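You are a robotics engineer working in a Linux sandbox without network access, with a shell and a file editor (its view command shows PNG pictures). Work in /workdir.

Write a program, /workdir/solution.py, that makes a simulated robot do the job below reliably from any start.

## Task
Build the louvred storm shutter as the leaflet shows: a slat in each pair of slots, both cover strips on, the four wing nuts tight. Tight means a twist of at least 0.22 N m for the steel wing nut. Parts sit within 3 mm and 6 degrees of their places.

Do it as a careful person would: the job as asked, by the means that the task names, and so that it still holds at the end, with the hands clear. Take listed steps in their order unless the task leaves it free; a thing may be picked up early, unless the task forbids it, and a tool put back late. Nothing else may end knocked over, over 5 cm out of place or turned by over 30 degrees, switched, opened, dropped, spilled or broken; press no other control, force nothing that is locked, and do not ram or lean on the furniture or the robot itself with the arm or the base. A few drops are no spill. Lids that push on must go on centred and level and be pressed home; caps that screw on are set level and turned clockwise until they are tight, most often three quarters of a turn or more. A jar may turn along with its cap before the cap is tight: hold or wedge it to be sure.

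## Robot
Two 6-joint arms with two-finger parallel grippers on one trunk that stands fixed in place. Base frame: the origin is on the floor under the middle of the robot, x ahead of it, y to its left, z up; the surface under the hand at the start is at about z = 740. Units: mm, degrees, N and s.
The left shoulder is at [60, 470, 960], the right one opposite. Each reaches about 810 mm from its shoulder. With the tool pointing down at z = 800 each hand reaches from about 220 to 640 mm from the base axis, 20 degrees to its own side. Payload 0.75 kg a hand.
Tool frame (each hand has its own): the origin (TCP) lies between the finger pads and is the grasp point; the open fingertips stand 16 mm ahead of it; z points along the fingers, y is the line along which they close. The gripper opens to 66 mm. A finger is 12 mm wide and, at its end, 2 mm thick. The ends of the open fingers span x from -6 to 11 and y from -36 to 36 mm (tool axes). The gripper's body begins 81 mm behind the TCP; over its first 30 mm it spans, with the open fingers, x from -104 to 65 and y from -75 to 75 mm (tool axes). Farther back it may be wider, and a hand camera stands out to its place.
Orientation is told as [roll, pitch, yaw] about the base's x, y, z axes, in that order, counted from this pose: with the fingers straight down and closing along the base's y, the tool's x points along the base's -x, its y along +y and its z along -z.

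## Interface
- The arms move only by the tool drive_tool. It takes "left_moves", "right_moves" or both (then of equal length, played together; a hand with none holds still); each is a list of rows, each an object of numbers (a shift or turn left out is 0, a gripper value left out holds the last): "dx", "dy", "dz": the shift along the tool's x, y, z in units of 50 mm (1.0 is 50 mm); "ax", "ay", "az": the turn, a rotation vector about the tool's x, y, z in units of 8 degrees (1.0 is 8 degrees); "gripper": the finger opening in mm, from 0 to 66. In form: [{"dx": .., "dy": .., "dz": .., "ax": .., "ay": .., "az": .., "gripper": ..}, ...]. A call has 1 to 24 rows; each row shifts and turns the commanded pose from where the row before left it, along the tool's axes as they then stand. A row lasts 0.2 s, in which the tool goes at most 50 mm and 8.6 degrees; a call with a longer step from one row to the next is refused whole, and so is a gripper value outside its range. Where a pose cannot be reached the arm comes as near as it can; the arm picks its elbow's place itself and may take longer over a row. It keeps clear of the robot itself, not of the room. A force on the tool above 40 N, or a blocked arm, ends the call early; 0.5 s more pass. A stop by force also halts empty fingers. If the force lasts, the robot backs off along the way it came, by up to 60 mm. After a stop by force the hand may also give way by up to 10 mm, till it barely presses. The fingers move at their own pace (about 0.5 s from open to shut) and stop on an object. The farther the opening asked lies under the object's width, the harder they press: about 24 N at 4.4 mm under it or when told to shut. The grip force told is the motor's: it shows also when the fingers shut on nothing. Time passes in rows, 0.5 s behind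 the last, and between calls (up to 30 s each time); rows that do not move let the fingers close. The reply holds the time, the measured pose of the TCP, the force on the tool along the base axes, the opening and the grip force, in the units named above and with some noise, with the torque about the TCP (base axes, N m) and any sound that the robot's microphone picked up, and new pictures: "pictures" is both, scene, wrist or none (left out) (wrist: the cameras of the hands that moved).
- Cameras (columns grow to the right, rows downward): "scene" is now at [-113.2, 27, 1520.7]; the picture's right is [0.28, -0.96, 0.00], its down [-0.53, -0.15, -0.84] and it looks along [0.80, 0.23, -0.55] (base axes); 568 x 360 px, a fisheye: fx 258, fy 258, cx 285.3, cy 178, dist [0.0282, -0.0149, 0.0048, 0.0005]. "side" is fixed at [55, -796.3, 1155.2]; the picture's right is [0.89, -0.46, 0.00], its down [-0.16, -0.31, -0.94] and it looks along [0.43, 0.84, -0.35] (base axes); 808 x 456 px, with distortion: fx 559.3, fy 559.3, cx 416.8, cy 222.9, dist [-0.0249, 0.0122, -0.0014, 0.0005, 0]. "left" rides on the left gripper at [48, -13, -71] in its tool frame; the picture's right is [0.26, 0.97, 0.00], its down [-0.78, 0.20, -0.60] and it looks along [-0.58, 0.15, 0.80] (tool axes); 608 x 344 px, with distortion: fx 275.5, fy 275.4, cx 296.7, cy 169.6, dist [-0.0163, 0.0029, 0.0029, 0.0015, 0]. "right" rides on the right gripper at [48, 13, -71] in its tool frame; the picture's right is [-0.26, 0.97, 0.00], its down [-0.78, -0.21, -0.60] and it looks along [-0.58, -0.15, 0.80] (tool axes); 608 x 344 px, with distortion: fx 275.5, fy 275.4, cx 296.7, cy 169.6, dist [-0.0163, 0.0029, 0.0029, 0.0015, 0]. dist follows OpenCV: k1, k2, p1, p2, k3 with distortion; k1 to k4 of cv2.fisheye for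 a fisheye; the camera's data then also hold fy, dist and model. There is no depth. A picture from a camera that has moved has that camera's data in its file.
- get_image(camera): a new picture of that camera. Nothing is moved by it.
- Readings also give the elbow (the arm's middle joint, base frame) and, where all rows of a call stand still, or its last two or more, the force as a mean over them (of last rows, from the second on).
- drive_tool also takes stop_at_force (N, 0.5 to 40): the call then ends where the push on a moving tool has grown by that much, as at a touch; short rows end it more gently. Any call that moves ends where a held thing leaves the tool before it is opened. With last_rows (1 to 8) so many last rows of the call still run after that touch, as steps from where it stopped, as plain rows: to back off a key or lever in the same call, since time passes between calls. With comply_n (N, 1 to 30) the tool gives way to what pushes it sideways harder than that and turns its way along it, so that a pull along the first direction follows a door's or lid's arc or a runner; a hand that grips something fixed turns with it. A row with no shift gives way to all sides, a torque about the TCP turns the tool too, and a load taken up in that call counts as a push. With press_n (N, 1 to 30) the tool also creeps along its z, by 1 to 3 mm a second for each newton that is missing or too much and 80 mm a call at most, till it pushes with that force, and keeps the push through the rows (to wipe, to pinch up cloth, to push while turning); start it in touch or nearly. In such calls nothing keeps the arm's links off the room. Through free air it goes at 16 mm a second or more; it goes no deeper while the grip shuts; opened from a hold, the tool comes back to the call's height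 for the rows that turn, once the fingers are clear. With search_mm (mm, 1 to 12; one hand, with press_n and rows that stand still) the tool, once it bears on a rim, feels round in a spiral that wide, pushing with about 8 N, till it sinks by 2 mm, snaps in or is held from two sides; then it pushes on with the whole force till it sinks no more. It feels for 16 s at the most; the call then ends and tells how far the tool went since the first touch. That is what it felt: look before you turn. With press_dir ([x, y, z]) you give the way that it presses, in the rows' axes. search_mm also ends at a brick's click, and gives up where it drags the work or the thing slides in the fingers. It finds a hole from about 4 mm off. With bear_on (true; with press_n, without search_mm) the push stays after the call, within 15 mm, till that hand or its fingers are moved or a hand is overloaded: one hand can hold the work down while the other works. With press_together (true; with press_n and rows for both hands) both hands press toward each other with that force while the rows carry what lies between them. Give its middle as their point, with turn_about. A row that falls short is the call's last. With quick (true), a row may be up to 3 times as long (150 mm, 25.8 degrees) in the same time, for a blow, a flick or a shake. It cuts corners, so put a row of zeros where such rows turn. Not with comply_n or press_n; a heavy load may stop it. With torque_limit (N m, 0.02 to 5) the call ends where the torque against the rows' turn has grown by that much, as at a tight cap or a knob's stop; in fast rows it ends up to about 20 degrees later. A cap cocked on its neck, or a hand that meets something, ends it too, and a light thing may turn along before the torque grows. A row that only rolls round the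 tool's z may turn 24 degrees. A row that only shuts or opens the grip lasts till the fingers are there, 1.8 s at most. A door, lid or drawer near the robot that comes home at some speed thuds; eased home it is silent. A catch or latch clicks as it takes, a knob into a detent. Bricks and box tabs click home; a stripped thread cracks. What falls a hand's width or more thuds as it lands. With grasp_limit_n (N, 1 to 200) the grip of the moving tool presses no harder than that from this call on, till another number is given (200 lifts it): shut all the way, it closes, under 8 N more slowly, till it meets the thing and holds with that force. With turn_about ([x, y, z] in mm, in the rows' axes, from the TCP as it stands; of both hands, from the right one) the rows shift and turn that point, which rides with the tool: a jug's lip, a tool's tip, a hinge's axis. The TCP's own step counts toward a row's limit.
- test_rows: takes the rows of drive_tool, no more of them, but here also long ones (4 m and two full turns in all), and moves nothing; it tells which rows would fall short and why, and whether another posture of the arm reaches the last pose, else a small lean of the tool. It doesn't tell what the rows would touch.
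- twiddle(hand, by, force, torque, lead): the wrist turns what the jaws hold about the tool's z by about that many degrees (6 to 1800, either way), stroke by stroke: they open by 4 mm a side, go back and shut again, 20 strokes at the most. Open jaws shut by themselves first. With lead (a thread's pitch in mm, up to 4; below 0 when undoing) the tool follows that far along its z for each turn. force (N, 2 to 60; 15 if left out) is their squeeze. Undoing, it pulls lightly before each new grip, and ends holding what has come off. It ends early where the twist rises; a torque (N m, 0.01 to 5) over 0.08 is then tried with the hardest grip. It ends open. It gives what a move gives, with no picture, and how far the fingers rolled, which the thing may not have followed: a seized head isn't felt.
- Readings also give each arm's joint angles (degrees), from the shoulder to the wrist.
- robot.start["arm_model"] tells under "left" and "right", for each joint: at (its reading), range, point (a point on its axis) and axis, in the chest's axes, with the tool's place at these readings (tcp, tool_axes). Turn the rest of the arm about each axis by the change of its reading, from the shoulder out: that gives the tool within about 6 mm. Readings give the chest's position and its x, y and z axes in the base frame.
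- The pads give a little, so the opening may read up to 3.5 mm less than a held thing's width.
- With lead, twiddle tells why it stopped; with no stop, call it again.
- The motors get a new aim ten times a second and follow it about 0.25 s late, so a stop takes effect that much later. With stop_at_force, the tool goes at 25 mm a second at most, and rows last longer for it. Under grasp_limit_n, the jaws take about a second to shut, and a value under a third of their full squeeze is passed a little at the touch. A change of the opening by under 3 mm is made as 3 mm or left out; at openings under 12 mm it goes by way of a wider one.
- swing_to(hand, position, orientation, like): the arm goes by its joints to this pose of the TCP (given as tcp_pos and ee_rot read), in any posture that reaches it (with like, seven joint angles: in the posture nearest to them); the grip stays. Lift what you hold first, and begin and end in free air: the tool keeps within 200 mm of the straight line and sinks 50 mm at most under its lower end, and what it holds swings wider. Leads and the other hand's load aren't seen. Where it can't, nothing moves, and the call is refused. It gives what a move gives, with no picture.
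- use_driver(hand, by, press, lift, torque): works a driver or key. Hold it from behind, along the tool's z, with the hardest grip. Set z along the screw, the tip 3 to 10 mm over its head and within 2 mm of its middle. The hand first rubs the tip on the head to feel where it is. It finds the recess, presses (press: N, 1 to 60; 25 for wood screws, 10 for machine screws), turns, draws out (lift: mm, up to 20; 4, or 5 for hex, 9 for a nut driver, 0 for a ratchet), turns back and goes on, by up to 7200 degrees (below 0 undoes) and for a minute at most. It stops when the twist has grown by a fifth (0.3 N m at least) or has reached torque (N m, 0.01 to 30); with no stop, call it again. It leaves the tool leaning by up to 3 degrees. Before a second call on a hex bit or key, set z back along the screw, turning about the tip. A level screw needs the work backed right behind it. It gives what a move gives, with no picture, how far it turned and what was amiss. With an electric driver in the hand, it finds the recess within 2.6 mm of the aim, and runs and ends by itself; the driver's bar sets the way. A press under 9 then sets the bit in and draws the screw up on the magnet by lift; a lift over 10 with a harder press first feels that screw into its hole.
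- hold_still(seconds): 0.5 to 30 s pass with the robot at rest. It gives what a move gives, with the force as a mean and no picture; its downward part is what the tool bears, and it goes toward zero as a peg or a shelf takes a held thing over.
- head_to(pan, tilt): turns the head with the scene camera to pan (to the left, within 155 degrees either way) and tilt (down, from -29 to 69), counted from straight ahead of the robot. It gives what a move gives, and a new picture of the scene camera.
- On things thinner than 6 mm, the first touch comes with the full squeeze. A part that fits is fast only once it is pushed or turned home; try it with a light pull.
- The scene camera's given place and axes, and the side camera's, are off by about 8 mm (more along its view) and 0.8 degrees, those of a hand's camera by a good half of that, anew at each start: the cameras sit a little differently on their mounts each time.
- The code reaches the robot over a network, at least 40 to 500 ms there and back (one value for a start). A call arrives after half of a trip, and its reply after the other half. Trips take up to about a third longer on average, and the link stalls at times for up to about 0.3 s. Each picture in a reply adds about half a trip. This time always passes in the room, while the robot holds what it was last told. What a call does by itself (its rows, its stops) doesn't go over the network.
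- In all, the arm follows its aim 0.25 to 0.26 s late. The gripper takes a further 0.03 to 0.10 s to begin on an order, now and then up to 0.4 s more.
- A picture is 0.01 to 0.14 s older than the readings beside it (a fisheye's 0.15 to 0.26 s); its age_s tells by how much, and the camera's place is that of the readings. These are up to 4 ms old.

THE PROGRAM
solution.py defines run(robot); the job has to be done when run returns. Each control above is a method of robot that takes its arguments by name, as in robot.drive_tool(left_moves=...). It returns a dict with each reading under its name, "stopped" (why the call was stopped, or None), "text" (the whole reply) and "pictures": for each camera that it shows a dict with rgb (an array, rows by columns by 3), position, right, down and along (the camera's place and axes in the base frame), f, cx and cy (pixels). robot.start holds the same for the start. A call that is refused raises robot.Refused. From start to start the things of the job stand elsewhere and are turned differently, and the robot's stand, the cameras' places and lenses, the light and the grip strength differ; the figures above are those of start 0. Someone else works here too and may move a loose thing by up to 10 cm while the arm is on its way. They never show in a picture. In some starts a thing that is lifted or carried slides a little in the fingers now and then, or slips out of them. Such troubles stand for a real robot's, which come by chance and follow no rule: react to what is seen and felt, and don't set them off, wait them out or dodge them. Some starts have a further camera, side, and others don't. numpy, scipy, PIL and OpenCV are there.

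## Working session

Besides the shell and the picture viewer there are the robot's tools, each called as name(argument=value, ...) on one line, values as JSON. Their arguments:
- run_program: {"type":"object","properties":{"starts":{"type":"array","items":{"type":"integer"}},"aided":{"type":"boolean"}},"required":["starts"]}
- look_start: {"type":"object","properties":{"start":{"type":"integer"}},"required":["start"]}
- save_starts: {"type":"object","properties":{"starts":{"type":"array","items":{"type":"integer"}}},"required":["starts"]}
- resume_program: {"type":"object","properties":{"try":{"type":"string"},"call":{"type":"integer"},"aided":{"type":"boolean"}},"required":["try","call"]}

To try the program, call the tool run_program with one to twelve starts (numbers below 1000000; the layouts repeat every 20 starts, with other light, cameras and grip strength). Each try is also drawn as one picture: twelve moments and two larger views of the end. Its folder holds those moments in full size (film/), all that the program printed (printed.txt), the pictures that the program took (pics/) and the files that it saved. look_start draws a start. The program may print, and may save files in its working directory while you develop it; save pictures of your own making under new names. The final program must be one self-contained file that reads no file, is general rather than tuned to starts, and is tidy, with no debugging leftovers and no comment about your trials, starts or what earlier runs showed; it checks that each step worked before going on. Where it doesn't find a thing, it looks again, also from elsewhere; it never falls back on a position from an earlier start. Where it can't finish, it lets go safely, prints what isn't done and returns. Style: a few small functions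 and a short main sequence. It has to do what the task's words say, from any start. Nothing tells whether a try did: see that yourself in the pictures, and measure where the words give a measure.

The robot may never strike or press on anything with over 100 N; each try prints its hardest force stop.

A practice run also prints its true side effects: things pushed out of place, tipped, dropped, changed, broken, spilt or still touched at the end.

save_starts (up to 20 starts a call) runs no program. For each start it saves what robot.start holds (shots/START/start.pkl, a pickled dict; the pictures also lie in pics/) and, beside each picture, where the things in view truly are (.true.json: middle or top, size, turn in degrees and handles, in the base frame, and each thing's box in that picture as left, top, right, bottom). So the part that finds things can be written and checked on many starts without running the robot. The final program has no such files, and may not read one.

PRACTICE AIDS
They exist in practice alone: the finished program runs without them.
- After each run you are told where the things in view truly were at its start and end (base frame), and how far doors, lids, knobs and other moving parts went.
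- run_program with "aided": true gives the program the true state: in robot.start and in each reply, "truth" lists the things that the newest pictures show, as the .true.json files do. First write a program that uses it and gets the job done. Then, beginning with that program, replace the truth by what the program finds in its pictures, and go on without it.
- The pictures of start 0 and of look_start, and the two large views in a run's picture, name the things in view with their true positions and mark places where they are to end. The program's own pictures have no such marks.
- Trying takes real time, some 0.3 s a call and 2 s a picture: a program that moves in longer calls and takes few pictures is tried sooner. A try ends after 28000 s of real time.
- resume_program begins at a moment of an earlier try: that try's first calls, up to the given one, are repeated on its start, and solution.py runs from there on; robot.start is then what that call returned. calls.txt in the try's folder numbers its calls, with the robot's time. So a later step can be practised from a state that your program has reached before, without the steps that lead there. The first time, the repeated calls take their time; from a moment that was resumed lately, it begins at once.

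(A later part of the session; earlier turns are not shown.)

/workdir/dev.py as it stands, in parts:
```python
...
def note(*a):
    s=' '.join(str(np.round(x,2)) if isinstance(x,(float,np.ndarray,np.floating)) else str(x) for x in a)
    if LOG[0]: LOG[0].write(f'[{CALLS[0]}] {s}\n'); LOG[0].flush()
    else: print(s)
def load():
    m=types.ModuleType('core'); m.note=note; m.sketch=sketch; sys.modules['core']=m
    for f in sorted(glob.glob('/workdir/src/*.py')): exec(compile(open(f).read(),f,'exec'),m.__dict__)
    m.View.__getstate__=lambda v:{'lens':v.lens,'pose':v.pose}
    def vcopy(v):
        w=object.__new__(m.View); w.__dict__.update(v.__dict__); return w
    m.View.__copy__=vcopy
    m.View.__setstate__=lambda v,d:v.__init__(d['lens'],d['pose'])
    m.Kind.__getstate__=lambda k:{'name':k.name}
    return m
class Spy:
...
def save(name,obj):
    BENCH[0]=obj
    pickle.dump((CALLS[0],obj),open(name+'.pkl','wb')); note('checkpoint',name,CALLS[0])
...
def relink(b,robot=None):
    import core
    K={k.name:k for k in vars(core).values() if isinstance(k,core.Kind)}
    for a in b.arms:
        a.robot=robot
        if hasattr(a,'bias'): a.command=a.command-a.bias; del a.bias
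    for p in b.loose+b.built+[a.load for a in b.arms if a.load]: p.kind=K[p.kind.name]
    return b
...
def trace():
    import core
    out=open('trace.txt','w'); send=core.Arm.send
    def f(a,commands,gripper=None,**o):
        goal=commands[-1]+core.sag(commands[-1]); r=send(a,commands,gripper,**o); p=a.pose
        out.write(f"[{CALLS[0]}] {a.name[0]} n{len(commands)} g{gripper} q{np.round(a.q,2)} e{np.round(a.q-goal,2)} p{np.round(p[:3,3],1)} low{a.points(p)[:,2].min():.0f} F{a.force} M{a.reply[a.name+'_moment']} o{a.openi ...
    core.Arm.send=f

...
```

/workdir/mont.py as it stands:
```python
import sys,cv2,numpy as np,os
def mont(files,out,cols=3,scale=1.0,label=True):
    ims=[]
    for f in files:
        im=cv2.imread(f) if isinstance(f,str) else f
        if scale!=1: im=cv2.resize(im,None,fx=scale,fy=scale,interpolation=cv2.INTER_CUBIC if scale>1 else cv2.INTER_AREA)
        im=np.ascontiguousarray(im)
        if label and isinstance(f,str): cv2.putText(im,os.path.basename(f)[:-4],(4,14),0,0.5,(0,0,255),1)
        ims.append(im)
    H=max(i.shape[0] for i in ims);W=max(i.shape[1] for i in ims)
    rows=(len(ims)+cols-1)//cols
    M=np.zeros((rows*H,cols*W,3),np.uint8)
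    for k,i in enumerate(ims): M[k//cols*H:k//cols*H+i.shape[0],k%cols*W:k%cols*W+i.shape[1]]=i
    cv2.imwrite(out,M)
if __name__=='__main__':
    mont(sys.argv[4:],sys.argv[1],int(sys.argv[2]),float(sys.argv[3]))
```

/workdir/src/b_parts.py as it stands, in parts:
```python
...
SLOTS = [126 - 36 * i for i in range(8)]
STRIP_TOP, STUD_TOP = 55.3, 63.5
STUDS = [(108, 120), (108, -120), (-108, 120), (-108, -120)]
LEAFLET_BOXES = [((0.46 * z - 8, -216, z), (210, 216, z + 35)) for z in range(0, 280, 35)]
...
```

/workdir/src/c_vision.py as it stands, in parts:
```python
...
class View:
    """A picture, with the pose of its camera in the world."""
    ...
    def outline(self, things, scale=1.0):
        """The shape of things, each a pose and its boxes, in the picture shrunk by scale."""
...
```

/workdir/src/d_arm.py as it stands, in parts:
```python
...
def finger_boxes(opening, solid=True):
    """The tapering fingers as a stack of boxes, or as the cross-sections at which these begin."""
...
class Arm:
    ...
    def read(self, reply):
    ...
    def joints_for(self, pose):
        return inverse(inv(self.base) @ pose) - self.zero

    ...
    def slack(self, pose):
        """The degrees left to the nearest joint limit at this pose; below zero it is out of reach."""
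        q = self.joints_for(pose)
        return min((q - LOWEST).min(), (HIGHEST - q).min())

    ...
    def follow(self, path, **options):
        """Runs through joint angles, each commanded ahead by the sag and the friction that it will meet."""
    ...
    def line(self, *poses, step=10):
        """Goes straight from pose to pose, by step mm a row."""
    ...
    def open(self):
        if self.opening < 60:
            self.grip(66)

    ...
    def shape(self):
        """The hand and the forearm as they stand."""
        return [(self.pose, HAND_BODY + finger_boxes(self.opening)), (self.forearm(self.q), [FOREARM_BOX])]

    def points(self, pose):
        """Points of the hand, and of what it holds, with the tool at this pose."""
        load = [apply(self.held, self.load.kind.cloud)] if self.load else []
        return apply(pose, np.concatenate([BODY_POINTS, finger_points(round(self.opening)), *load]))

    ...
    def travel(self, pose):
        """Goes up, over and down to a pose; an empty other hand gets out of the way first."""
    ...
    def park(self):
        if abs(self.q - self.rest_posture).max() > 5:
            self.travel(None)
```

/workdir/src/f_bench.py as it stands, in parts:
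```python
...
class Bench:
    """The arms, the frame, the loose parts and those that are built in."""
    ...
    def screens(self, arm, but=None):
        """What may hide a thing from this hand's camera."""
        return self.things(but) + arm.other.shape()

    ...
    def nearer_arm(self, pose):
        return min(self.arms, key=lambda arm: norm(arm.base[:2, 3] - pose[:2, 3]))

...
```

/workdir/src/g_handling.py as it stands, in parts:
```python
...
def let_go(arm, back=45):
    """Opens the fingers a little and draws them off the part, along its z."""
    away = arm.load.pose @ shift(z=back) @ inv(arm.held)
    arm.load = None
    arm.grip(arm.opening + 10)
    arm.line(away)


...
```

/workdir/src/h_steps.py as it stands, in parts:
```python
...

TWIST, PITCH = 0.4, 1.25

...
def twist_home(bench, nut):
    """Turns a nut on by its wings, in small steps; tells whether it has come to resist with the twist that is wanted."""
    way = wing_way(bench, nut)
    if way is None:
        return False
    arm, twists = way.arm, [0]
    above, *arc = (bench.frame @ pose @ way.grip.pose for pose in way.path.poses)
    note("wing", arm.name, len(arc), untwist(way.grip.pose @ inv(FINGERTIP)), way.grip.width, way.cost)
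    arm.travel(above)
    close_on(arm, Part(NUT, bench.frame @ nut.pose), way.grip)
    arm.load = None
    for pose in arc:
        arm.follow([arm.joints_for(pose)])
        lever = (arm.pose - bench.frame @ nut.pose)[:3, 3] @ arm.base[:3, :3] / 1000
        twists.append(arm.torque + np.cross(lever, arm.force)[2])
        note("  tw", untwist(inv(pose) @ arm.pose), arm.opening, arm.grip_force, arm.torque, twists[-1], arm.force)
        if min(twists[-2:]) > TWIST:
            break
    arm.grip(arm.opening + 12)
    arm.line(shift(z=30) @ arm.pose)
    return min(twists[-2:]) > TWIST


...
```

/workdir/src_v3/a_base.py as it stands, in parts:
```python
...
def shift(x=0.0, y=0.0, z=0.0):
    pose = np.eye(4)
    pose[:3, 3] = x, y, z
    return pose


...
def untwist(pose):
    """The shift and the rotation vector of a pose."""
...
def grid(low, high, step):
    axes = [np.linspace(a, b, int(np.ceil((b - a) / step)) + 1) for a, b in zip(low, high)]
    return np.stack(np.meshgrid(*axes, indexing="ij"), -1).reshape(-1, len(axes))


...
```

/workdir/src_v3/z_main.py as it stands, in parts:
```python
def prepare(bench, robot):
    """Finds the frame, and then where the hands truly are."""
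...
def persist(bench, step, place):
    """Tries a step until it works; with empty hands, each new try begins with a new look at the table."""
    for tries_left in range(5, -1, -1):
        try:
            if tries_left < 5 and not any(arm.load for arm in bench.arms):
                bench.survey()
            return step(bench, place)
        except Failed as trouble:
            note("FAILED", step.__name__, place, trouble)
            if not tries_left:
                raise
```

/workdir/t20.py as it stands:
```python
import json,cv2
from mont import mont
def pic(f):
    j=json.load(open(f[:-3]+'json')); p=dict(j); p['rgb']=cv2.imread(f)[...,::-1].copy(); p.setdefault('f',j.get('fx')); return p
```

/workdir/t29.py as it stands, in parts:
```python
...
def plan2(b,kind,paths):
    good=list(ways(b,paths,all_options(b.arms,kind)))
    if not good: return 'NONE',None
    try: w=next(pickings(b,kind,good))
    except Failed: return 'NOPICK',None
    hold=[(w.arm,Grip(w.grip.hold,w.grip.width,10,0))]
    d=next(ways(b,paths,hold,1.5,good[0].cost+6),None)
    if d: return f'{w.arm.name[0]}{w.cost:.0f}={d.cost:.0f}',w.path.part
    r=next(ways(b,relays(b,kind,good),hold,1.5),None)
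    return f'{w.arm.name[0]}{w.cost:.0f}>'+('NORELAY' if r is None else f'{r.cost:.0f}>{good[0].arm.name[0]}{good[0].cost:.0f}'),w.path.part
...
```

```bash
cd /workdir; grep -v "frame \|hold \|carry\|mouth" runs/033_start2/log.txt | awk '/swing/{n++; if(n<27) next} {print}' | sed -E 's/tw \[[^]]*\]/tw/' | cut -c1-130
```

```text
[375] resumed /workdir/runs/029_start2/caught.pkl
[384] on stud [-0.05  0.01 -0.31 -0.27 -0.01  0.87] 62.41 139.62 152 0.84 0.85
[384] arc left 16 [ 0.72 -0.05 -0.69]
[532]   swing 15 [-1.92 -1.43  0.31 -0.24 -0.02 -0.08] 14.8 14.2 33.4 0.05 [-2.2  0.6  2.1]
[537]   swing 15 [-0.25 -0.6   0.18 -0.28  0.19  0.27] 15.2 15.0 33.2 0.02 [-3.8  1.8  2.7]
[541]   swing 15 [-0.91 -1.12  0.73 -0.33  0.09  0.13] 34.5 34.0 30.7 0.06 [-2.8  0.7  2.1]
[546]   swing 15 [-1.02 -1.01  0.56 -0.32  0.19  0.13] 15.0 14.5 32.6 0.02 [-4.4  2.   3.1]
[551]   swing 15 [-0.95 -0.87  0.36 -0.49  0.01  0.48] 15.0 14.5 32.3 0.02 [-3.6  1.3  2.8]
[557]   swing 15 [-0.71 -1.34  0.93 -0.22  0.09  0.34] 34.5 34.0 32.6 0.05 [-3.4  0.7  1.2]
[562]   swing 15 [-0.63 -1.31  0.36 -0.64  0.12  0.12] 14.8 14.5 32.8 0.03 [-2.4  1.2  2.1]
[567]   swing 15 [-0.84 -0.56  0.1  -0.42  0.2   0.13] 15.0 14.5 32.2 0.03 [-3.4  1.3  3.3]
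[572]   swing 15 [-1.92 -1.44  1.96 -0.57 -0.09  0.2 ] 34.8 33.5 29.1 0.09 [-0.2 -1.7  0.9]
[576] STOP drive_tool stopped in row 8 (left hand): the torque grew by the amount asked; the commanded pose is now the measured on
[576]   swing 12 [-0.94 -0.54  0.91  0.74  0.04  1.34] 14.8 14.0 33.2 0.02 [ 1.8 -0.9  2.9]
[588] on stud [ 0.07  0.25 -6.74 -0.07 -0.22  6.36] 55.68 145.98 162 0.93 0.95
[588] wing left 9 [ 13.72   0.     6.32  64.51  -0.   168.04] 3.5 13.13
[596] down [ 0.25  0.87 -1.14 -0.28  0.13  0.16] [0.5 0.8 1.2]
[599] grip wing nut left [0.2  0.01 0.21 0.   0.21 0.23] 2.5 32.8 [ 1.5 -0.6  0.2]
[600]   tw 2.5 32.7 0.18 0.18 [ 0.  -0.1  0.2]
[601]   tw 3.0 33.2 0.33 0.35 [-2.1  0.3  1.1]
[602]   tw 3.2 33.5 0.3 0.32 [-4.3  2.   0.4]
[603]   tw 3.8 32.7 0.34 0.38 [-3.5  0.3  1.1]
[604]   tw 4.0 32.8 0.36 0.4 [-5.8  2.7  2.6]
[605]   tw 4.5 32.8 0.35 0.41 [-5.6  1.6  2.9]
[606]   tw 5.0 32.9 0.31 0.38 [-6.7  2.   1.4]
[607]   tw 5.5 32.9 0.3 0.36 [-6.4  2.3  1.8]
[608]   tw 5.8 33.0 0.31 0.41 [-8.1  2.   2.5]
[610] arc left 16 [ 0.72 -0.05 -0.69]
[619] STOP drive_tool stopped in row 7 (left hand): the torque grew by the amount asked; the commanded pose is now the measured on
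[619]   swing 11 [-5.94 -0.4   0.91 -1.61 -0.92 -0.83] 15.0 11.0 32.1 0.07 [ 3.4 -2.7  1.2]
[632] on stud [ 0.38  0.19 -0.1   0.12 -0.01 -2.  ] 55.57 143.98 168 0.86 0.9
[632] wing left 9 [ 13.72   0.     6.32  64.51  -0.   168.04] 3.5 13.3
[638] down [ 1.62  0.4  -1.   -0.26  0.23 -0.2 ] [-0.9  1.7  0.7]
[645] grip wing nut left [ 0.41  0.68  0.37 -0.34 -0.16  0.17] 2.5 32.7 [ 1.7 -0.8  0.1]
[646]   tw 2.5 32.9 0.14 0.13 [0.9 0.1 0.4]
[647]   tw 3.0 32.7 0.34 0.35 [ 2.3 -2.5  0.6]
[648]   tw 3.2 33.5 0.33 0.36 [-1.9 -0.4  0.5]
[649]   tw 3.8 33.1 0.34 0.38 [-3.7  0.7  0.1]
[650]   tw 4.0 32.7 0.33 0.37 [-3.3  0.6  0.2]
[651]   tw 4.8 33.2 0.34 0.36 [-3.4  1.8  0.6]
[652]   tw 5.0 33.0 0.33 0.38 [-4.2  1.2  0. ]
[653]   tw 5.5 32.6 0.37 0.43 [-3.7 -0.2 -0.9]
[654]   tw 6.0 33.2 0.33 0.4 [-6.1  1.9  1.1]
[666] on stud [ 0.44 -0.33  0.55 -0.39 -0.4  -2.9 ] 56.12 141.08 165 0.86 0.91
[666] AGAIN 0.4
[666] wing left 9 [ 13.72   0.     6.32  64.51  -0.   168.04] 3.5 13.71
[673] down [-3.76 -1.46 -3.11 -0.16 -0.21  0.07] [0.1 0.8 0.8]
[676] grip wing nut left [-0.02 -0.82 -0.31 -0.04  0.18  0.06] 2.5 32.9 [-3.1  1.1  2.6]
[677]   tw 2.8 32.9 0.3 0.3 [-3.8  2.9  1.9]
[678]   tw 3.2 33.1 0.38 0.39 [-2.6  1.8  0.4]
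[679]   tw 3.5 33.0 0.4 0.42 [-3.8  2.1  1. ]
[680]   tw 4.0 33.4 0.39 0.42 [-4.1  1.7  1. ]
[691] on stud [ 0.83  0.2  -1.14 -0.05  0.31  0.52] 54.98 141.6 169 0.84 0.9
[691] AGAIN 1.5
[691] wing left 9 [ 13.72   0.     6.32  64.51  -0.   168.04] 3.5 13.63
[697] down [-0.73  0.55 -1.62 -0.23  0.31 -0.15] [-0.8  0.5  1.1]
[699] grip wing nut left [ 0.38  0.64  0.36 -0.33  0.01 -0.22] 2.5 32.6 [-1.1  0.8  0.9]
[700]   tw 2.5 33.5 0.23 0.24 [-4.1  3.   1.8]
[701]   tw 3.0 32.5 0.34 0.37 [-3.4  1.1 -1. ]
[702]   tw 3.2 33.0 0.41 0.45 [-5.8  2.5  2. ]
[703]   tw 4.0 33.4 0.38 0.42 [-3.3  0.7 -0.5]
[704]   tw 4.2 32.8 0.37 0.44 [-6.5  2.1  2.4]
[705]   tw 4.8 33.2 0.35 0.43 [-6.1  1.2  0.3]
[706]   tw 5.2 32.7 0.34 0.41 [-6.8  2.7  1.7]
[707]   tw 5.5 33.2 0.37 0.44 [-7.3  3.2  1.4]
[708]   tw 6.0 33.2 0.35 0.44 [-8.9  3.9  1.9]
[721] on stud [-0.06  0.1  -0.27  0.03 -0.2  -1.83] 55.03 139.78 165 0.94 0.96
[726] last look wing nut [-0.82  0.06 -0.    0.   -0.   -0.53] 63 0.88 0.94 grip [-15.67   0.     4.54   0.   -21.    -0.  ] 2.19
[729] down [-1.27 -0.27  0.07 -0.    0.2   0.08] [ 0.4 -0.3  1.3]
[736] grip wing nut right [ 0.76 -1.32  0.7   0.03  0.12 -0.12] 2.5 33.0 [-0.9 -0.6 -0.3]
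[768] pull 0.22 62.81
[778] on stud [-0.05  0.31 -0.36 -0.43  0.12 -0.81] 62.14 59.11 163 0.93 0.96
[778] arc left 70 [-0.  0. -1.]
[789]   swing 69 [-1.04 -0.73  1.12  0.2  -0.2  -0.32] 15.8 15.5 33.6 0.08 [ 2.9 -2.9 -0.4]
[797]   swing 69 [ 1.53 -0.18 -0.27  0.01  0.11 -0.11] 16.5 16.2 30.6 0.04 [ 3.8 -2.   1.2]
[805]   swing 69 [-0.54 -0.72  0.94  0.21 -0.   -0.22] 16.0 15.5 32.8 0.07 [ 2.2 -2.4 -1.1]
[813]   swing 69 [-1.79 -0.39 -0.17  0.4  -0.22 -0.31] 16.0 15.8 32.7 0.11 [ 1.2 -0.1 -0.4]
[820]   swing 69 [-0.48 -0.5   1.13  0.5  -0.23 -0.61] 16.0 15.5 33.3 0.14 [ 1.4 -0.9 -0.2]
[828]   swing 69 [ 0.04 -0.58  0.84  0.32 -0.02 -0.62] 16.2 16.0 32.5 0.06 [ 2.3 -1.9 -0.3]
[838]   swing 69 [ 0.02 -0.17 -1.18  0.01  0.01 -0.31] 15.5 15.0 33.2 0.07 [ 2.8 -2.  -0.4]
[848] STOP drive_tool stopped in row 7 (left hand): the torque grew by the amount asked; the commanded pose is now the measured on
[848]   swing 58 [-1.03 -1.03  0.51  0.39  0.07 -0.87] 15.8 15.5 33.4 0.0 [-0.4  1.   0.4]
[859] on stud [ 0.04 -0.03 -6.49 -0.15 -0.13 15.73] 55.65 74.85 161 0.92 0.96
[859] wing left 20 [ 17.   0.   3.   0.  -0. 180.] 3.5 0.62
[866] down [-0.17 -0.97  2.19  0.23  0.08 -0.1 ] [0.4 0.6 0.2]
[873] grip wing nut left [-1.45  0.35 -0.22 -0.2  -0.4  -0.1 ] 2.5 32.8 [-0.5  1.4  2.8]
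[874]   tw 2.5 33.0 0.21 0.22 [-1.5 -1.1 -6.2]
[875]   tw 2.8 32.5 0.33 0.39 [-4.2  1.9  0.1]
[876]   tw 3.0 33.3 0.33 0.37 [-2.9  1.2 -1.1]
[877]   tw 3.5 32.9 0.34 0.4 [-3.8  1.9 -0.4]
[878]   tw 3.8 33.0 0.35 0.44 [-5.8  4.7  1.9]
[879]   tw 4.0 33.1 0.3 0.38 [-4.8  4.6  1.4]
[880]   tw 4.2 32.8 0.34 0.47 [-7.6  6.8  2.6]
[881]   tw 4.5 33.3 0.33 0.42 [-5.4  4.2  1.8]
[892] on stud [ 0.1   0.46 -0.74  0.47 -0.06 -5.28] 54.91 69.57 159 0.93 0.94
[892] AGAIN 0.4
[892] wing left 20 [-17.   0.   3.   0.   0.  -0.] 3.5 0.61
[898] down [ 0.21 -0.44 -1.14 -0.14  0.09 -0.2 ] [0.9 0.3 0.9]
[901] grip wing nut left [ 0.21 -0.68  0.35  0.08  0.28 -0.21] 2.5 33.8 [ 1.5 -2.   2.3]
[902]   tw 2.5 33.2 0.16 0.26 [ 5.3 -5.8 -3. ]
[903]   tw 2.8 33.2 0.27 0.37 [ 4.9 -6.2 -1.5]
[904]   tw 3.0 32.3 0.3 0.41 [ 5.1 -7.9 -3. ]
[905]   tw 3.2 33.5 0.27 0.38 [ 5.4 -7.8 -2.8]
[906]   tw 3.5 33.2 0.3 0.44 [ 6.9 -8.9 -3.2]
[907]   tw 4.0 33.4 0.36 0.49 [ 6.5 -7.9 -6.1]
[919] on stud [-0.09  0.31 -0.39  0.21 -0.23 -1.41] 54.91 68.16 161 0.85 0.91
[919] AGAIN 1.5
[919] wing left 20 [-17.   0.   3.   0.   0.  -0.] 3.5 0.61
[926] down [-0.66  0.45  0.67 -0.14 -0.16 -0.09] [ 0.2 -0.9  1.3]
[929] grip wing nut left [-0.21  0.48  0.66 -0.13 -0.06 -0.09] 2.5 33.3 [-2.3  1.4  0.4]
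[930]   tw 2.5 33.1 0.24 0.32 [ 4.3 -4.4 -0.4]
[931]   tw 2.8 32.6 0.31 0.38 [ 3.6 -5.5 -0.1]
[932]   tw 3.0 33.3 0.35 0.43 [ 4.4 -5.7 -0.6]
[933]   tw 3.5 33.1 0.34 0.48 [ 7.7 -8.7 -0.5]
[934]   tw 4.0 33.0 0.34 0.47 [ 6.7 -8.1  0. ]
[935]   tw 4.2 33.1 0.37 0.51 [ 7.1 -8.9 -0.5]
[936]   tw 4.8 33.1 0.36 0.53 [ 9.7 -8.9 -0.4]
[937]   tw 5.0 32.7 0.32 0.51 [  9.6 -11.   -2.7]
[938]   tw 5.5 32.7 0.39 0.57 [  8.9 -11.   -3.7]
[939]   tw 5.8 33.0 0.37 0.59 [ 10.7 -13.2  -1.1]
[940]   tw 6.2 32.7 0.34 0.58 [ 11.6 -13.8  -2.3]
[941]   tw 6.5 32.9 0.42 0.66 [ 11.2 -13.4  -1.9]
[942]   tw 6.8 33.2 0.36 0.62 [ 11.7 -14.6  -1.6]
[943]   tw 7.0 33.2 0.37 0.64 [ 11.6 -16.7  -2.5]
[944]   tw 7.5 32.9 0.4 0.67 [ 10.4 -17.2  -2.2]
[945]   tw 7.5 33.2 0.34 0.63 [ 12.  -15.8  -4.4]
[946]   tw 8.0 33.2 0.3 0.56 [ 10.4 -14.7  -5.1]
[947]   tw 8.2 33.0 0.28 0.55 [ 10.7 -14.6  -2.8]
[948]   tw 8.5 33.0 0.28 0.64 [ 13.6 -19.3  -3.4]
[949]   tw 8.5 33.1 0.2 0.57 [ 13.7 -19.5  -2.8]
[961] on stud [-0.33  0.55 -0.18 -0.54  0.29 -6.67] 55.12 61.49 161 0.89 0.91
[967]   over 16.0 33.1 0.08
[968]   over 15.5 33.1 -0.05
[969]   over 15.0 33.1 0.06
[970]   over 15.0 33.2 0.22
[971]   over 15.0 33.0 0.34
[972]   over 15.5 32.9 0.33
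[973]   over 15.5 33.6 0.25
[974]   over 15.8 33.3 0.2
[975]   over 15.8 33.5 0.17
[976]   over 15.8 32.8 0.16
[977]   over 15.5 33.1 0.09
[978]   over 15.2 32.9 0.08
[979]   over 15.0 33.4 0.02
[980]   over 14.8 32.5 0.0
[981]   over 14.5 32.8 0.14
[982]   over 14.5 32.6 0.31
[983]   over 14.8 33.2 0.31
[984]   over 15.0 32.9 0.33
[985]   over 15.5 33.2 0.43
[986]   over 15.8 32.7 0.63
[987]   over 15.8 33.3 0.75
[988]   over 15.8 33.0 0.84
[989]   over 15.8 33.6 0.94
[990]   over 16.0 33.0 1.02
[991]   over 16.0 32.6 1.12
[992]   over 16.0 32.8 1.18
[993]   over 16.0 32.5 1.31
[994]   over 16.0 33.0 1.38
[995]   over 16.0 32.8 1.48
[996]   over 16.2 33.1 1.55
[997]   over 16.2 33.1 1.68
[1008] on stud [  0.21  -0.1   -0.56   0.17  -0.16 -40.17] 54.74 21.32 163 0.84 0.9
```

```bash
cd /workdir; grep -H "DROP" runs/0[12]*/log.txt | cut -c1-120; for d in runs/024_start*; do echo -n "$d "; grep " grip " $d/log.txt | grep -v "last look" | head -1 | sed -E 's/.*\] ([0-9.]+ [0-9.]+) \[.*/\1/'; done; grep -c FAILED runs/024*/log.txt | tr '\n' ' '
```

```text
runs/022_start18/log.txt:[320] DROP wing nut right [ 94.   111.97  86.54]
runs/024_start0/log.txt:[280] DROP slat left [ 12.77 330.93 144.14]
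runs/024_start5/log.txt:[1034] DROP wing nut right [ -37.57 -409.47  117.54]
runs/024_start0 6.0 24.1
runs/024_start1 5.8 32.9
runs/024_start10 5.9 33.1
runs/024_start11 5.8 33.0
runs/024_start2 5.8 32.3
runs/024_start3 5.9 33.2
runs/024_start4 6.0 24.6
runs/024_start5 5.9 25.8
runs/024_start6 5.9 24.5
runs/024_start7 6.1 20.3
runs/024_start8 5.8 31.9
runs/024_start9 6.1 24.0
runs/024_start0/log.txt:6 runs/024_start1/log.txt:0 runs/024_start10/log.txt:6 runs/024_start11/log.txt:6 runs/024_start2/log.txt:6 runs/024_start3/log.txt:0 runs/024_start4/log.txt:6 runs/024_start5/log.txt:1 runs/024_start6/log.txt:7 runs/024_start7/log.txt:7 runs/024_start8/log.txt:0 runs/024_start9/log.txt:8 
```

```bash
cd /workdir; for i in 0 4 9 10; do echo == $i; grep "FAILED\|DROP" runs/024_start$i/log.txt | cut -c1-140 | head -8; done; python - <<'E'
s=open('/workdir/src/h_steps.py').read()
s=s.replace('''        arm.follow([arm.joints_for(pose)])
        lever =''','''        arm.follow([arm.joints_for(shift(*1.5 * (pose - arm.pose)[:2, 3]) @ pose)])
        lever =''')
s=s.replace('''    """Turns a nut on by its wings, in small steps; tells whether it has come to resist with the twist that is wanted."""''','''    """Turns a nut on by its wings in small steps, pushing harder as it lags; tells whether it has come to the twist that is wanted."""''')
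s=s.replace("TWIST, PITCH = 0.4, 1.25","TWIST, PITCH = 0.42, 1.25")
open('/workdir/src/h_steps.py','w').write(s)
E
```

```text
== 0
[280] DROP slat left [ 12.77 330.93 144.14]
[280] FAILED fit_slat 54 the slat has slipped out of the fingers
[413] FAILED fit_slat 54 the right arm finds no free way
[413] FAILED fit_slat 54 the right arm finds no free way
[413] FAILED fit_slat 54 the right arm finds no free way
[413] FAILED fit_slat 54 the right arm finds no free way
[413] FAILED fit_slat 54 the right arm finds no free way
== 4
[322] FAILED fit_slat 54 the right arm finds no free way
[322] FAILED fit_slat 54 the right arm finds no free way
[322] FAILED fit_slat 54 the right arm finds no free way
[322] FAILED fit_slat 54 the right arm finds no free way
[322] FAILED fit_slat 54 the right arm finds no free way
[322] FAILED fit_slat 54 the right arm finds no free way
== 9
[206] FAILED fit_slat 126 the slat does not enter its slots
[344] FAILED fit_slat 54 the slat does not enter its slots
[786] FAILED fit_slat -126 the slat does not sit in its place
[850] FAILED fit_slat -126 no slat is within reach
[912] FAILED fit_slat -126 no slat is within reach
[974] FAILED fit_slat -126 no slat is within reach
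[1036] FAILED fit_slat -126 no slat is within reach
[1098] FAILED fit_slat -126 no slat is within reach
== 10
[684] FAILED fit_slat -90 the slat does not sit in its place
[808] FAILED fit_slat -90 the slat does not enter its slots
[826] FAILED fit_slat -90 the slat does not enter its slots
[845] FAILED fit_slat -90 the slat does not enter its slots
[878] FAILED fit_slat -90 the right arm finds no free way
[878] FAILED fit_slat -90 the right arm finds no free way
```

```bash
cd /workdir; awk -F'[][]' '$2>=735 && $2<=790' runs/024_start9/log.txt | cut -c1-170; echo; awk -F'[][]' '$2>=635 && $2<=690' runs/024_start10/log.txt | cut -c1-170
```

```text
[742] frame [ 0.68  0.8   0.04 -0.01 -0.01 -0.01] 205 0.65
[742] seated slat [ 0.   -0.01  0.42  0.   -0.07 -0.  ] 3 0.15
[745] frame [ 0.62  0.74  0.13 -0.01 -0.01  0.09] 195 0.92
[745] seated slat [-0.   -0.    0.29  0.   -0.   -0.  ] 5 0.25
[745] NOT SEATED
[759] frame [ 0.77  1.24  0.23  0.01 -0.01 -0.03] 254 0.91
[759] seated slat [ 0.   -0.01  0.68  0.   -0.06 -0.  ] 10 0.5
[763] frame [ 0.68  1.12  0.12 -0.03 -0.01  0.  ] 206 0.87
[763] seated slat [ 0.   -0.02  0.97  0.01 -0.07 -0.  ] 6 0.3
[763] NOT SEATED
[777] frame [ 0.66  0.8   0.04 -0.01 -0.    0.01] 218 0.86
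[777] seated slat [-0.   -0.01  0.69  0.   -0.1  -0.  ] 4 0.2
[780] frame [ 0.54  0.65 -0.06 -0.01 -0.    0.03] 359 0.9
[780] seated slat [ 0.   -0.    0.54  0.   -0.09 -0.  ] 4 0.2
[780] NOT SEATED
[786] FAILED fit_slat -126 the slat does not sit in its place

[640] frame [-0.36 -0.11  0.11 -0.   -0.01  0.16] 225 0.82
[640] seated slat [-0.   -0.01  0.59  0.   -0.08 -0.  ] 8 0.4
[644] frame [-0.26  0.1  -0.12  0.01 -0.01  0.17] 274 0.87
[644] seated slat [ 0.   -0.    0.45  0.   -0.11 -0.  ] 7 0.35
[644] NOT SEATED
[659] frame [-0.24  0.09  0.18  0.   -0.01  0.17] 194 0.89
[659] seated slat [-0.   -0.    0.27  0.   -0.11 -0.  ] 12 0.6
[662] frame [-0.15  0.1  -0.1  -0.02 -0.    0.12] 401 0.79
[662] seated slat [-0.   -0.02  1.14  0.01 -0.11 -0.  ] 11 0.55
[662] NOT SEATED
[675] frame [-0.37 -0.22  0.2  -0.01  0.    0.16] 175 0.76
[675] seated slat [ 0.   -0.    0.24  0.   -0.09 -0.  ] 8 0.4
[679] frame [-0.07  0.19  0.03  0.01 -0.    0.09] 211 0.98
[679] seated slat [-0.   -0.    0.33  0.    0.    0.  ] 9 0.45
[679] NOT SEATED
[684] FAILED fit_slat -90 the slat does not sit in its place
```

```bash
cd /workdir; diff src_v3/c_vision.py src/c_vision.py | head -40; diff <(sed -n '/def is_seated/,/def release_home/p' src_v3/h_steps.py) <(sed -n '/def is_seated/,/def release_home/p' src/h_steps.py); diff src_v3/f_bench.py src/f_bench.py | head -50; python mont.py v/a.png 3 0.42 runs/024_start9/sk0742* runs/024_start9/sk0745*jpg runs/024_start9/sk0759*jpg runs/024_start10/sk0640*jpg runs/024_start10/sk0644*jpg runs/024_start10/sk0659*jpg 2>&1 | tail -1;  python mont.py v/a.png 3 0.42 runs/024_start9/sk0742*jpg runs/024_start9/sk0745*jpg runs/024_start9/sk0759*jpg runs/024_start10/sk0640*jpg runs/024_start10/sk0644*jpg runs/024_start10/sk0659*jpg
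```

```text
95c95,96
<     """A part as points on its edges, each with the edge's direction and the normals of its two faces; radius rounds the edges."""
---
>     """A part as points on its edges, each with the edge's direction and the normals of its two faces.
>     The radius rounds the edges; on a part with shine, an edge of the wrong colour still counts that much."""
97c98
<     def __init__(self, edges, boxes, colour, step=4, radius=0):
---
>     def __init__(self, edges, boxes, colour, step=4, radius=0, shine=0):
107c108
<         self.boxes, self.colour, self.radius = boxes, np.array(colour, np.float32), radius
---
>         self.boxes, self.colour, self.radius, self.shine = boxes, np.array(colour, np.float32), radius, shine
146c147
<         strength = np.minimum(norm(slope, axis=2), 6 * slope @ self.colour).clip(0)
---
>         strength = np.clip(6 * slope @ self.colour, self.shine * norm(slope, axis=2), norm(slope, axis=2))
186c187
<             if best.share > 0.85:
---
>             if best.share > 0.88:
18,20c18,20
<     def __init__(self, name, edges, boxes, colour, step, radius, grips, rests):
<         super().__init__(edges, boxes, colour, step, radius)
<         self.name, self.rests, self.cloud = name, rests, cloud(boxes)
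---
>     def __init__(self, name, edges, boxes, colour, grips, rests, **looks):
>         super().__init__(edges, boxes, colour, **looks)
>         self.name, self.rests, self.cloud, self.length = name, rests, cloud(boxes), np.ptp(self.points[:, 0])
36c36
<     """Grips on the faces of one wing. The skewed ones serve only to fetch a nut from an awkward place."""
---
>     """Grips on the faces of one wing. Those that are skewed or lean over the barrel serve to fetch a nut from an awkward place."""
38,41c38,43
<     for wing, lean, flip in itertools.product((0, 180), range(0, 50, 7), (0, 180)):
<         place, tool = turn(wing * Z) @ shift(15), shift(-5, 0, 10) @ turn(lean * Y) @ shift(5) @ turn(flip * Z) @ FINGERTIP
<         grips += [Grip(place @ turn(skew * Z) @ tool, 3.5, 11 + abs(skew) / 8, lean / 12 + (skew and 10 + abs(skew) / 10), place @ tool)
<                   for skew in both_ways(16, 32)]
---
>     for wing, lean, flip in itertools.product((0, 180), range(-35, 50, 7), (0, 180)):
>         inner_corner = shift(-2.5, 0, 9) if lean < 0 else shift(-3 - lean / 21, 0, 3 + lean / 6.3)
>         place, tool = turn(wing * Z) @ shift(15), inner_corner @ turn(lean * Y) @ shift(5) @ turn(flip * Z) @ FINGERTIP
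>         for skew in both_ways(16, 32):
>             cost = abs(lean) / 12 + 12 * (lean < 0) + (skew and 10 + abs(skew) / 10)
>             grips.append(Grip(place @ turn(skew * Z) @ tool, 3.5, 10 + abs(skew) / 7, cost, place @ tool))
50,52c52,54
< SLAT = Kind("slat", box_edges(*SLAT_BOX), [SLAT_BOX], WHITE, 3, 1.6,
<             leaning_grips(shift(z=7), both_ways(20, 40, 60, 75), both_ways(10, 20, 30, 38), 7, 10), [(shift(z=32), 56)])
< STRIP = Kind("cover strip", strip_edges(), [((-184, -18, 0), (184, 18, 12))], YELLOW, 4, 0,
---
> SLAT = Kind("slat", box_edges(*SLAT_BOX), [SLAT_BOX], WHITE,
>             leaning_grips(shift(z=7), both_ways(20, 40, 60, 75), both_ways(10, 20, 30, 38), 7, 10), [(shift(z=32), 56)], step=3, radius=1.6)
> STRIP = Kind("cover strip", strip_edges(), [((-184, -18, 0), (184, 18, 12))], YELLOW,
54,55c56,57
< NUT = Kind("wing nut", nut_edges(), NUT_BOXES, STEEL, 2, 0,
<            wing_grips() + leaning_grips(turn(90 * Z) @ shift(z=7), [0], both_ways(14, 28, 42), 38, 12, 14), [(shift(), 13)])
---
> NUT = Kind("wing nut", nut_edges(), NUT_BOXES, STEEL,
>            wing_grips() + leaning_grips(turn(90 * Z) @ shift(z=7), [0], both_ways(14, 28, 42), 38, 12, 14), [(shift(), 13)], step=2, shine=0.6)
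125c127
<             way, tilt, far, roll, nod, pan = RANDOM.uniform((-180, 0, 130, -180, -22, -15), (180, slant, 260 + np.ptp(kind.points[:, 0]), 180, 8, 15))
---
>             way, tilt, far, roll, nod, pan = RANDOM.uniform((-180, 0, 130, -180, -22, -15), (180, slant, 260 + kind.length, 180, 8, 15))
```

View /workdir/v/a.png

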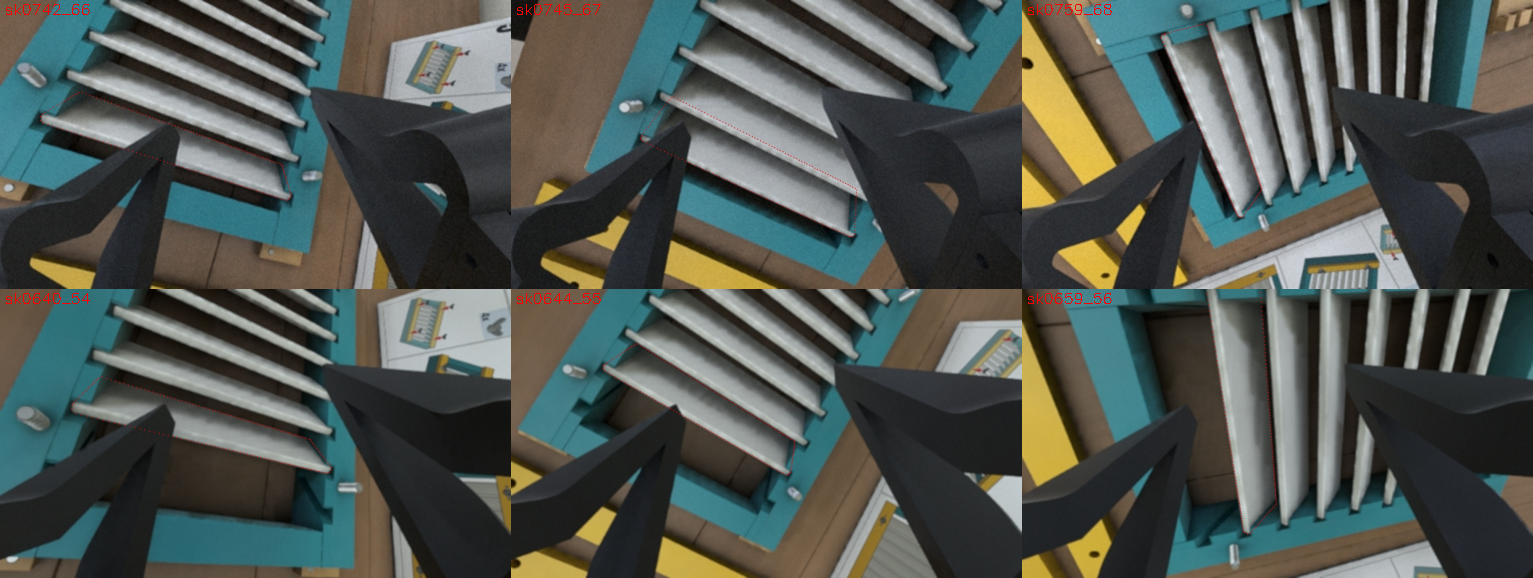

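```bash
cd /workdir; export OMP_NUM_THREADS=1 OPENBLAS_NUM_THREADS=1; diff src_v3/d_arm.py src/d_arm.py | grep -n "covered"; cat > t45.py <<'E'
import dev,glob,pickle
c=dev.load(); from core import *
for f in ['9/sk0742_66','9/sk0745_67','9/sk0759_68','10/sk0640_54','10/sk0644_55','10/sk0659_56']:
    lens,pose,Ps,b=pickle.load(open(f'runs/024_start{f}.pkl','rb')); dev.relink(b)
    part=b.built[-1]; arm=b.nearer_arm(part.pose); v=View(lens,pose)
    v.covered &= cv2.dilate(v.outline([(arm.pose, finger_boxes(arm.opening)), *arm.other.shape()]), np.ones((17, 17)))
    fit=SLAT.fit([v],b.frame@part.pose,(0.3, 0.3, 3, 0.3, 1, 0.1),(6,4,2.5,2),b.screens(arm,part))
    print(f,untwist(inv(b.frame@part.pose)@fit.pose),fit.hits,fit.overall)
E
python t45.py
```

```text
9/sk0742_66 [ 0.   -0.    0.48  0.01 -0.02  0.  ] 84 0.9882352941176471
9/sk0745_67 [-0.   -0.    0.23  0.   -0.07 -0.  ] 47 1.0
9/sk0759_68 [ 0.   -0.01  0.68  0.   -0.05 -0.  ] 45 0.42857142857142855
10/sk0640_54 [-0.   -0.    0.41  0.01 -0.12  0.  ] 99 1.0
10/sk0644_55 [-0.   -0.01  0.35 -0.01 -0.07 -0.  ] 46 0.4339622641509434
10/sk0659_56 [ 0.   -0.02  0.15 -0.04 -0.14  0.01] 121 0.9918032786885246
```

```bash
cd /workdir; python - <<'E'
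import json,glob
for st in (0,2):
    f=sorted(glob.glob(f'shots/{st}/**/*scene*.true.json',recursive=True))[0]
    d=json.load(open(f))
    for t in (d if isinstance(d,list) else d.get('things',d)):
        if 'holder' in str(t) or 'leaflet' in str(t): print(t)
E
ls runs/024_start0/film | head -20; python mont.py v/a.png 2 1.0 $(ls runs/024_start0/pics/*left.png | sed -n '17,20p')
```

```text
{'name': 'wooden slat holder', 'centre': [493.0, 440.0, 751.0], 'size': [224.0, 150.0, 22.0], 'yaw': -60.0, 'tilt': 0, 'foot_top_z': [740.0, 762.0], 'box': [197, 220, 257, 261]}
{'name': 'wooden slat holder', 'centre': [490.0, 314.0, 751.0], 'size': [224.0, 150.0, 22.0], 'yaw': -101.0, 'tilt': 0, 'foot_top_z': [740.0, 762.0], 'box': [138, 119, 181, 159]}
00_0s.png
01_20s.png
02_60s.png
03_84s.png
04_121s.png
05_175s.png
06_217s.png
07_309s.png
08_385s.png
09_477s.png
10_657s.png
11_717s.png
```

View /workdir/v/a.png

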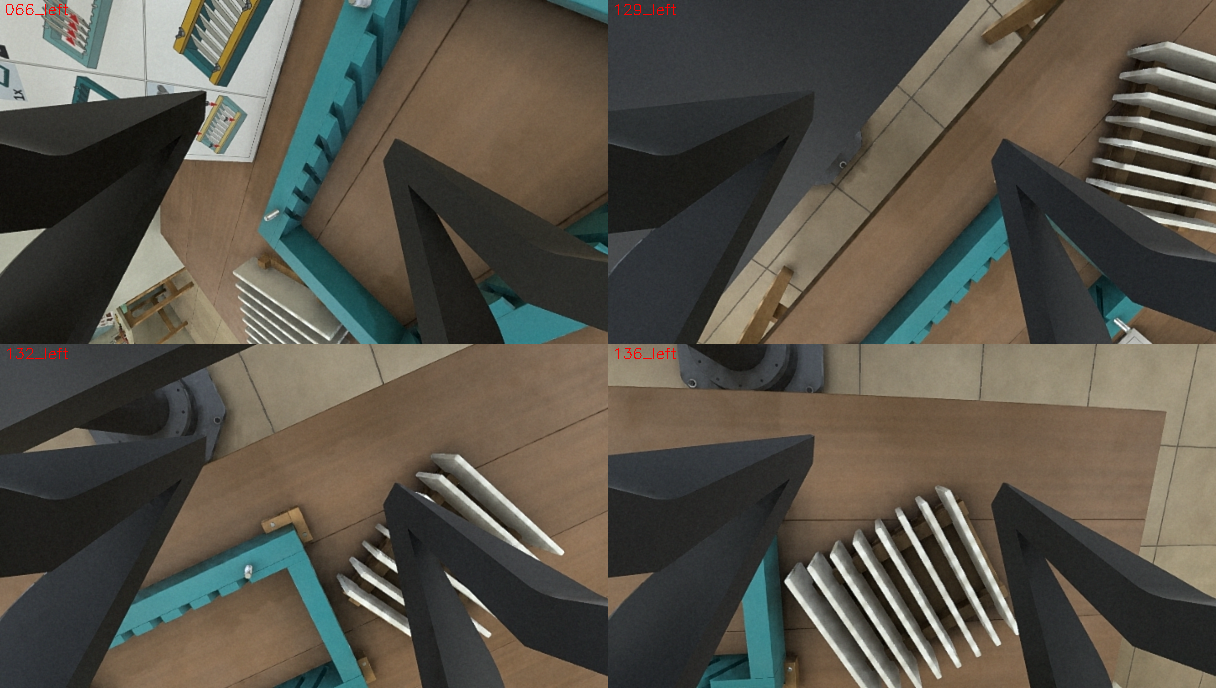

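```bash
cd /workdir; export OMP_NUM_THREADS=1 OPENBLAS_NUM_THREADS=1; python - <<'E'
s=open('src/z_main.py').read()
s='''

# ---------------------------------------------------------------- the job
'''+s.lstrip('\n').join(['\n\n',''])+'''

def lay_aside(bench, arm):
    """Lowers what a hand holds onto a free spot of the table, and lets it go."""
    things = bench.things() + [arm.leaflet, (arm.base, STAND)]
    for spot in sorted(grid((-120, -480), (120, 480), 30), key=lambda spot: norm(spot - arm.pose[:2, 3])):
        low = shift(*(spot - arm.load.pose[:2, 3]), -arm.points(arm.pose)[:, 2].min()) @ arm.pose
        if arm.slack(low) > 2 and gap(arm.points(low), things) > 30:
            arm.travel(shift(z=20) @ low)
            arm.line(low, step=4)
            return let_go(arm)


def withdraw(bench):
    """Empties the hands and takes them clear of the work."""
    for arm in sorted(bench.arms, key=lambda arm: not arm.load):
        try:
            if arm.load:
                lay_aside(bench, arm)
            arm.park()
        except (Failed, arm.robot.Refused) as trouble:
            print(f"The {arm.name} hand is not clear: {trouble}.")


def run(robot):
    steps = ([(f"slat {i + 1}", fit_slat, slot) for i, slot in enumerate(SLOTS)]
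             + [(f"cover strip {i + 1}", fit_strip, x) for i, x in enumerate(STRIPS)]
             + [(f"wing nut {i + 1}", fit_nut, stud) for i, stud in enumerate(STUDS)])
    bench = Bench(robot)
    try:
        prepare(bench, robot)
        bench.survey()
        while steps:
            persist(bench, *steps[0][1:])
            steps.pop(0)
        print("The shutter is built.")
    except (Failed, robot.Refused) as trouble:
        print(f"Stopped, because {trouble}. Not done: {', '.join(name for name, _, _ in steps)}.")
    withdraw(bench)
'''
open('src/z_main.py','w').write(s)
s=open('src/b_parts.py').read()
s=s.replace("STUDS = [(108, 120), (108, -120), (-108, 120), (-108, -120)]","STRIPS = (108, -108)\nSTUDS = [(x, y) for x in STRIPS for y in (120, -120)]")
open('src/b_parts.py','w').write(s)
E
cat > build.py <<'E'
"""Joins src/*.py into one file without the development lines."""
import ast,glob,re,sys
text=''.join(open(f).read() for f in sorted(glob.glob('/workdir/src/*.py')))
tree=ast.parse(text); drop=set()
for n in ast.walk(tree):
    if isinstance(n,ast.Expr) and isinstance(n.value,ast.Call) and getattr(n.value.func,'id','') in('note','sketch'):
        drop|=set(range(n.lineno,n.end_lineno+1))
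lines=[l for i,l in enumerate(text.split('\n'),1) if i not in drop]
text='\n'.join(lines)
text=re.sub(r'^( +)(ok|o) = ',r'\1',text,flags=re.M)
text=text.replace('except Failed as trouble:\n            if not tries_left','except Failed:\n            if not tries_left')
text=open('/workdir/head.txt').read()+text
ast.parse(text)
open(sys.argv[1],'w').write(text); print(len(text.split('\n')),'lines')
E
cat > head.txt <<'E'
"""Builds the louvred storm shutter: eight slats, two cover strips, four tight wing nuts.

The arms are soft and their readings are off, so each is first calibrated on the frame with its own camera.
Every part is found by its edges, measured again in the fingers by the other hand's camera, set in, and checked.
"""
E
cat > drv_all.py <<'E'
import sys,pickle,traceback; sys.path.insert(0,'/workdir')
import dev; from dev import note,sketch
c=dev.load(); from core import *
def run(robot):
    robot=dev.Spy(robot,0); dev.trace(); p0=c.persist; s0=c.Bench.survey; n=[0,0]
    def persist(b,f,p):
        p0(b,f,p); dev.save(f'step{n[0]}',b); n[0]+=1
    def survey(b):
        dev.BENCH[0]=b; dev.save(f'presurvey{n[1]}',b); s0(b); note('found',[sum(p.kind is k for p in b.loose) for k in (SLAT,STRIP,NUT)]); dev.save(f'survey{n[1]}',b); n[1]+=1
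    c.persist=persist; c.Bench.survey=survey
    try: c.run(robot)
    except Exception: note(traceback.format_exc()); print('EXCEPTION')
E
python build.py final.py; python -m pyflakes final.py 2>&1 | head; head -12 src/z_main.py; cp drv_all.py solution.py; cp -r src src_v4
```

```text
1426 lines
python3.13: No module named pyflakes


# ---------------------------------------------------------------- the job


def prepare(bench, robot):
    """Finds the frame, and then where the hands truly are."""
    for arm in bench.arms:
        arm.follow([arm.rest_posture], gripper=66)
    view, frame = find_frame(robot)
    leaflet = find_leaflet(view, frame)
    for arm in bench.arms:
```

```bash
cd /workdir; cat ana.py | cut -c1-220; cat truth.py | head -20
```

```text
# offline helpers: views of a finished run in the calibrated world
import dev,pickle,glob,re,os,sys; c=dev.load(); from core import *
from t20 import pic
import numpy as np
def bench_at(run,name):
    n,b=dev.restore(f'{run}/{name}.pkl'); return dev.relink(b)
def nominal(run,arm):
    st=int(run.split('start')[-1])%20
    class R: start=pickle.load(open(f'shots/{st}/start.pkl','rb'))
    return Arm(R,arm.name).mount
def view_of(run,b,f):
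    arm=b.left if 'left' in f else b.right; p=pic(f if '/' in f else f'{run}/pics/{f}')
    q=inverse(inv(arm.shoulder)@told_pose(p)@inv(nominal(run,arm)))
    return View(p,arm.pose_at(q)@arm.mount)
def q_at(run,call,side):
    q=None
    for l in open(f'{run}/trace.txt'):
        m=re.match(r'\[(\d+)\] (.) .*? q\[(.*?)\]',l)
        if int(m[1])<=call and m[2]==side: q=np.array(m[3].split(),float)
    return q
def pics_by_call(run):
    calls=[int(l.split()[0]) for l in open(f'{run}/calls.txt') if 'get_image' in l]
    files=sorted([f for f in glob.glob(f'{run}/pics/*.png') if ('left' in f or 'right' in f) and not os.path.basename(f).startswith('000')],key=lambda f:int(os.path.basename(f).split('_')[0]))
    return dict(zip(calls[::-1],files[::-1]))
def shots(run,pattern='*'):
    out=[]
    for f in sorted(glob.glob(f'{run}/sk{pattern}.pkl')):
        lens,pose,P,b=pickle.load(open(f,'rb')); out.append((f.split('/')[-1][:-4],masked(View(lens,pose),b),P,dev.relink(b)))
    return out
def viewer(v,b): return min(b.arms,key=lambda a:norm((a.pose@a.mount-v.pose)[:3,3]))
def masked(v,b):
    a=viewer(v,b); v.all_black=v.covered.copy()
    v.covered&=cv2.dilate(v.outline([(a.pose,finger_boxes(a.opening)),*a.other.shape()]),np.ones((17,17))); return v
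import json,glob,numpy as np
def truth(start):
    th={}
    for f in glob.glob(f'/workdir/shots/{start%20}/pics/*.true.json'):
        for t in json.load(open(f))['things']: 
            if all(u['name']!=t['name'] or np.linalg.norm(np.subtract(u['centre'],t['centre']))>8 for u in th.values()): th[(t['name'],tuple(t['centre']))]=t
    F=[t for t in th.values() if 'frame' in t['name']][0]['centre']
    return [(t['name'],np.array(t['centre'])-[F[0],F[1],740],t['yaw']+(90 if 'louvre' in t['name'] else 0)) for t in th.values()]
```

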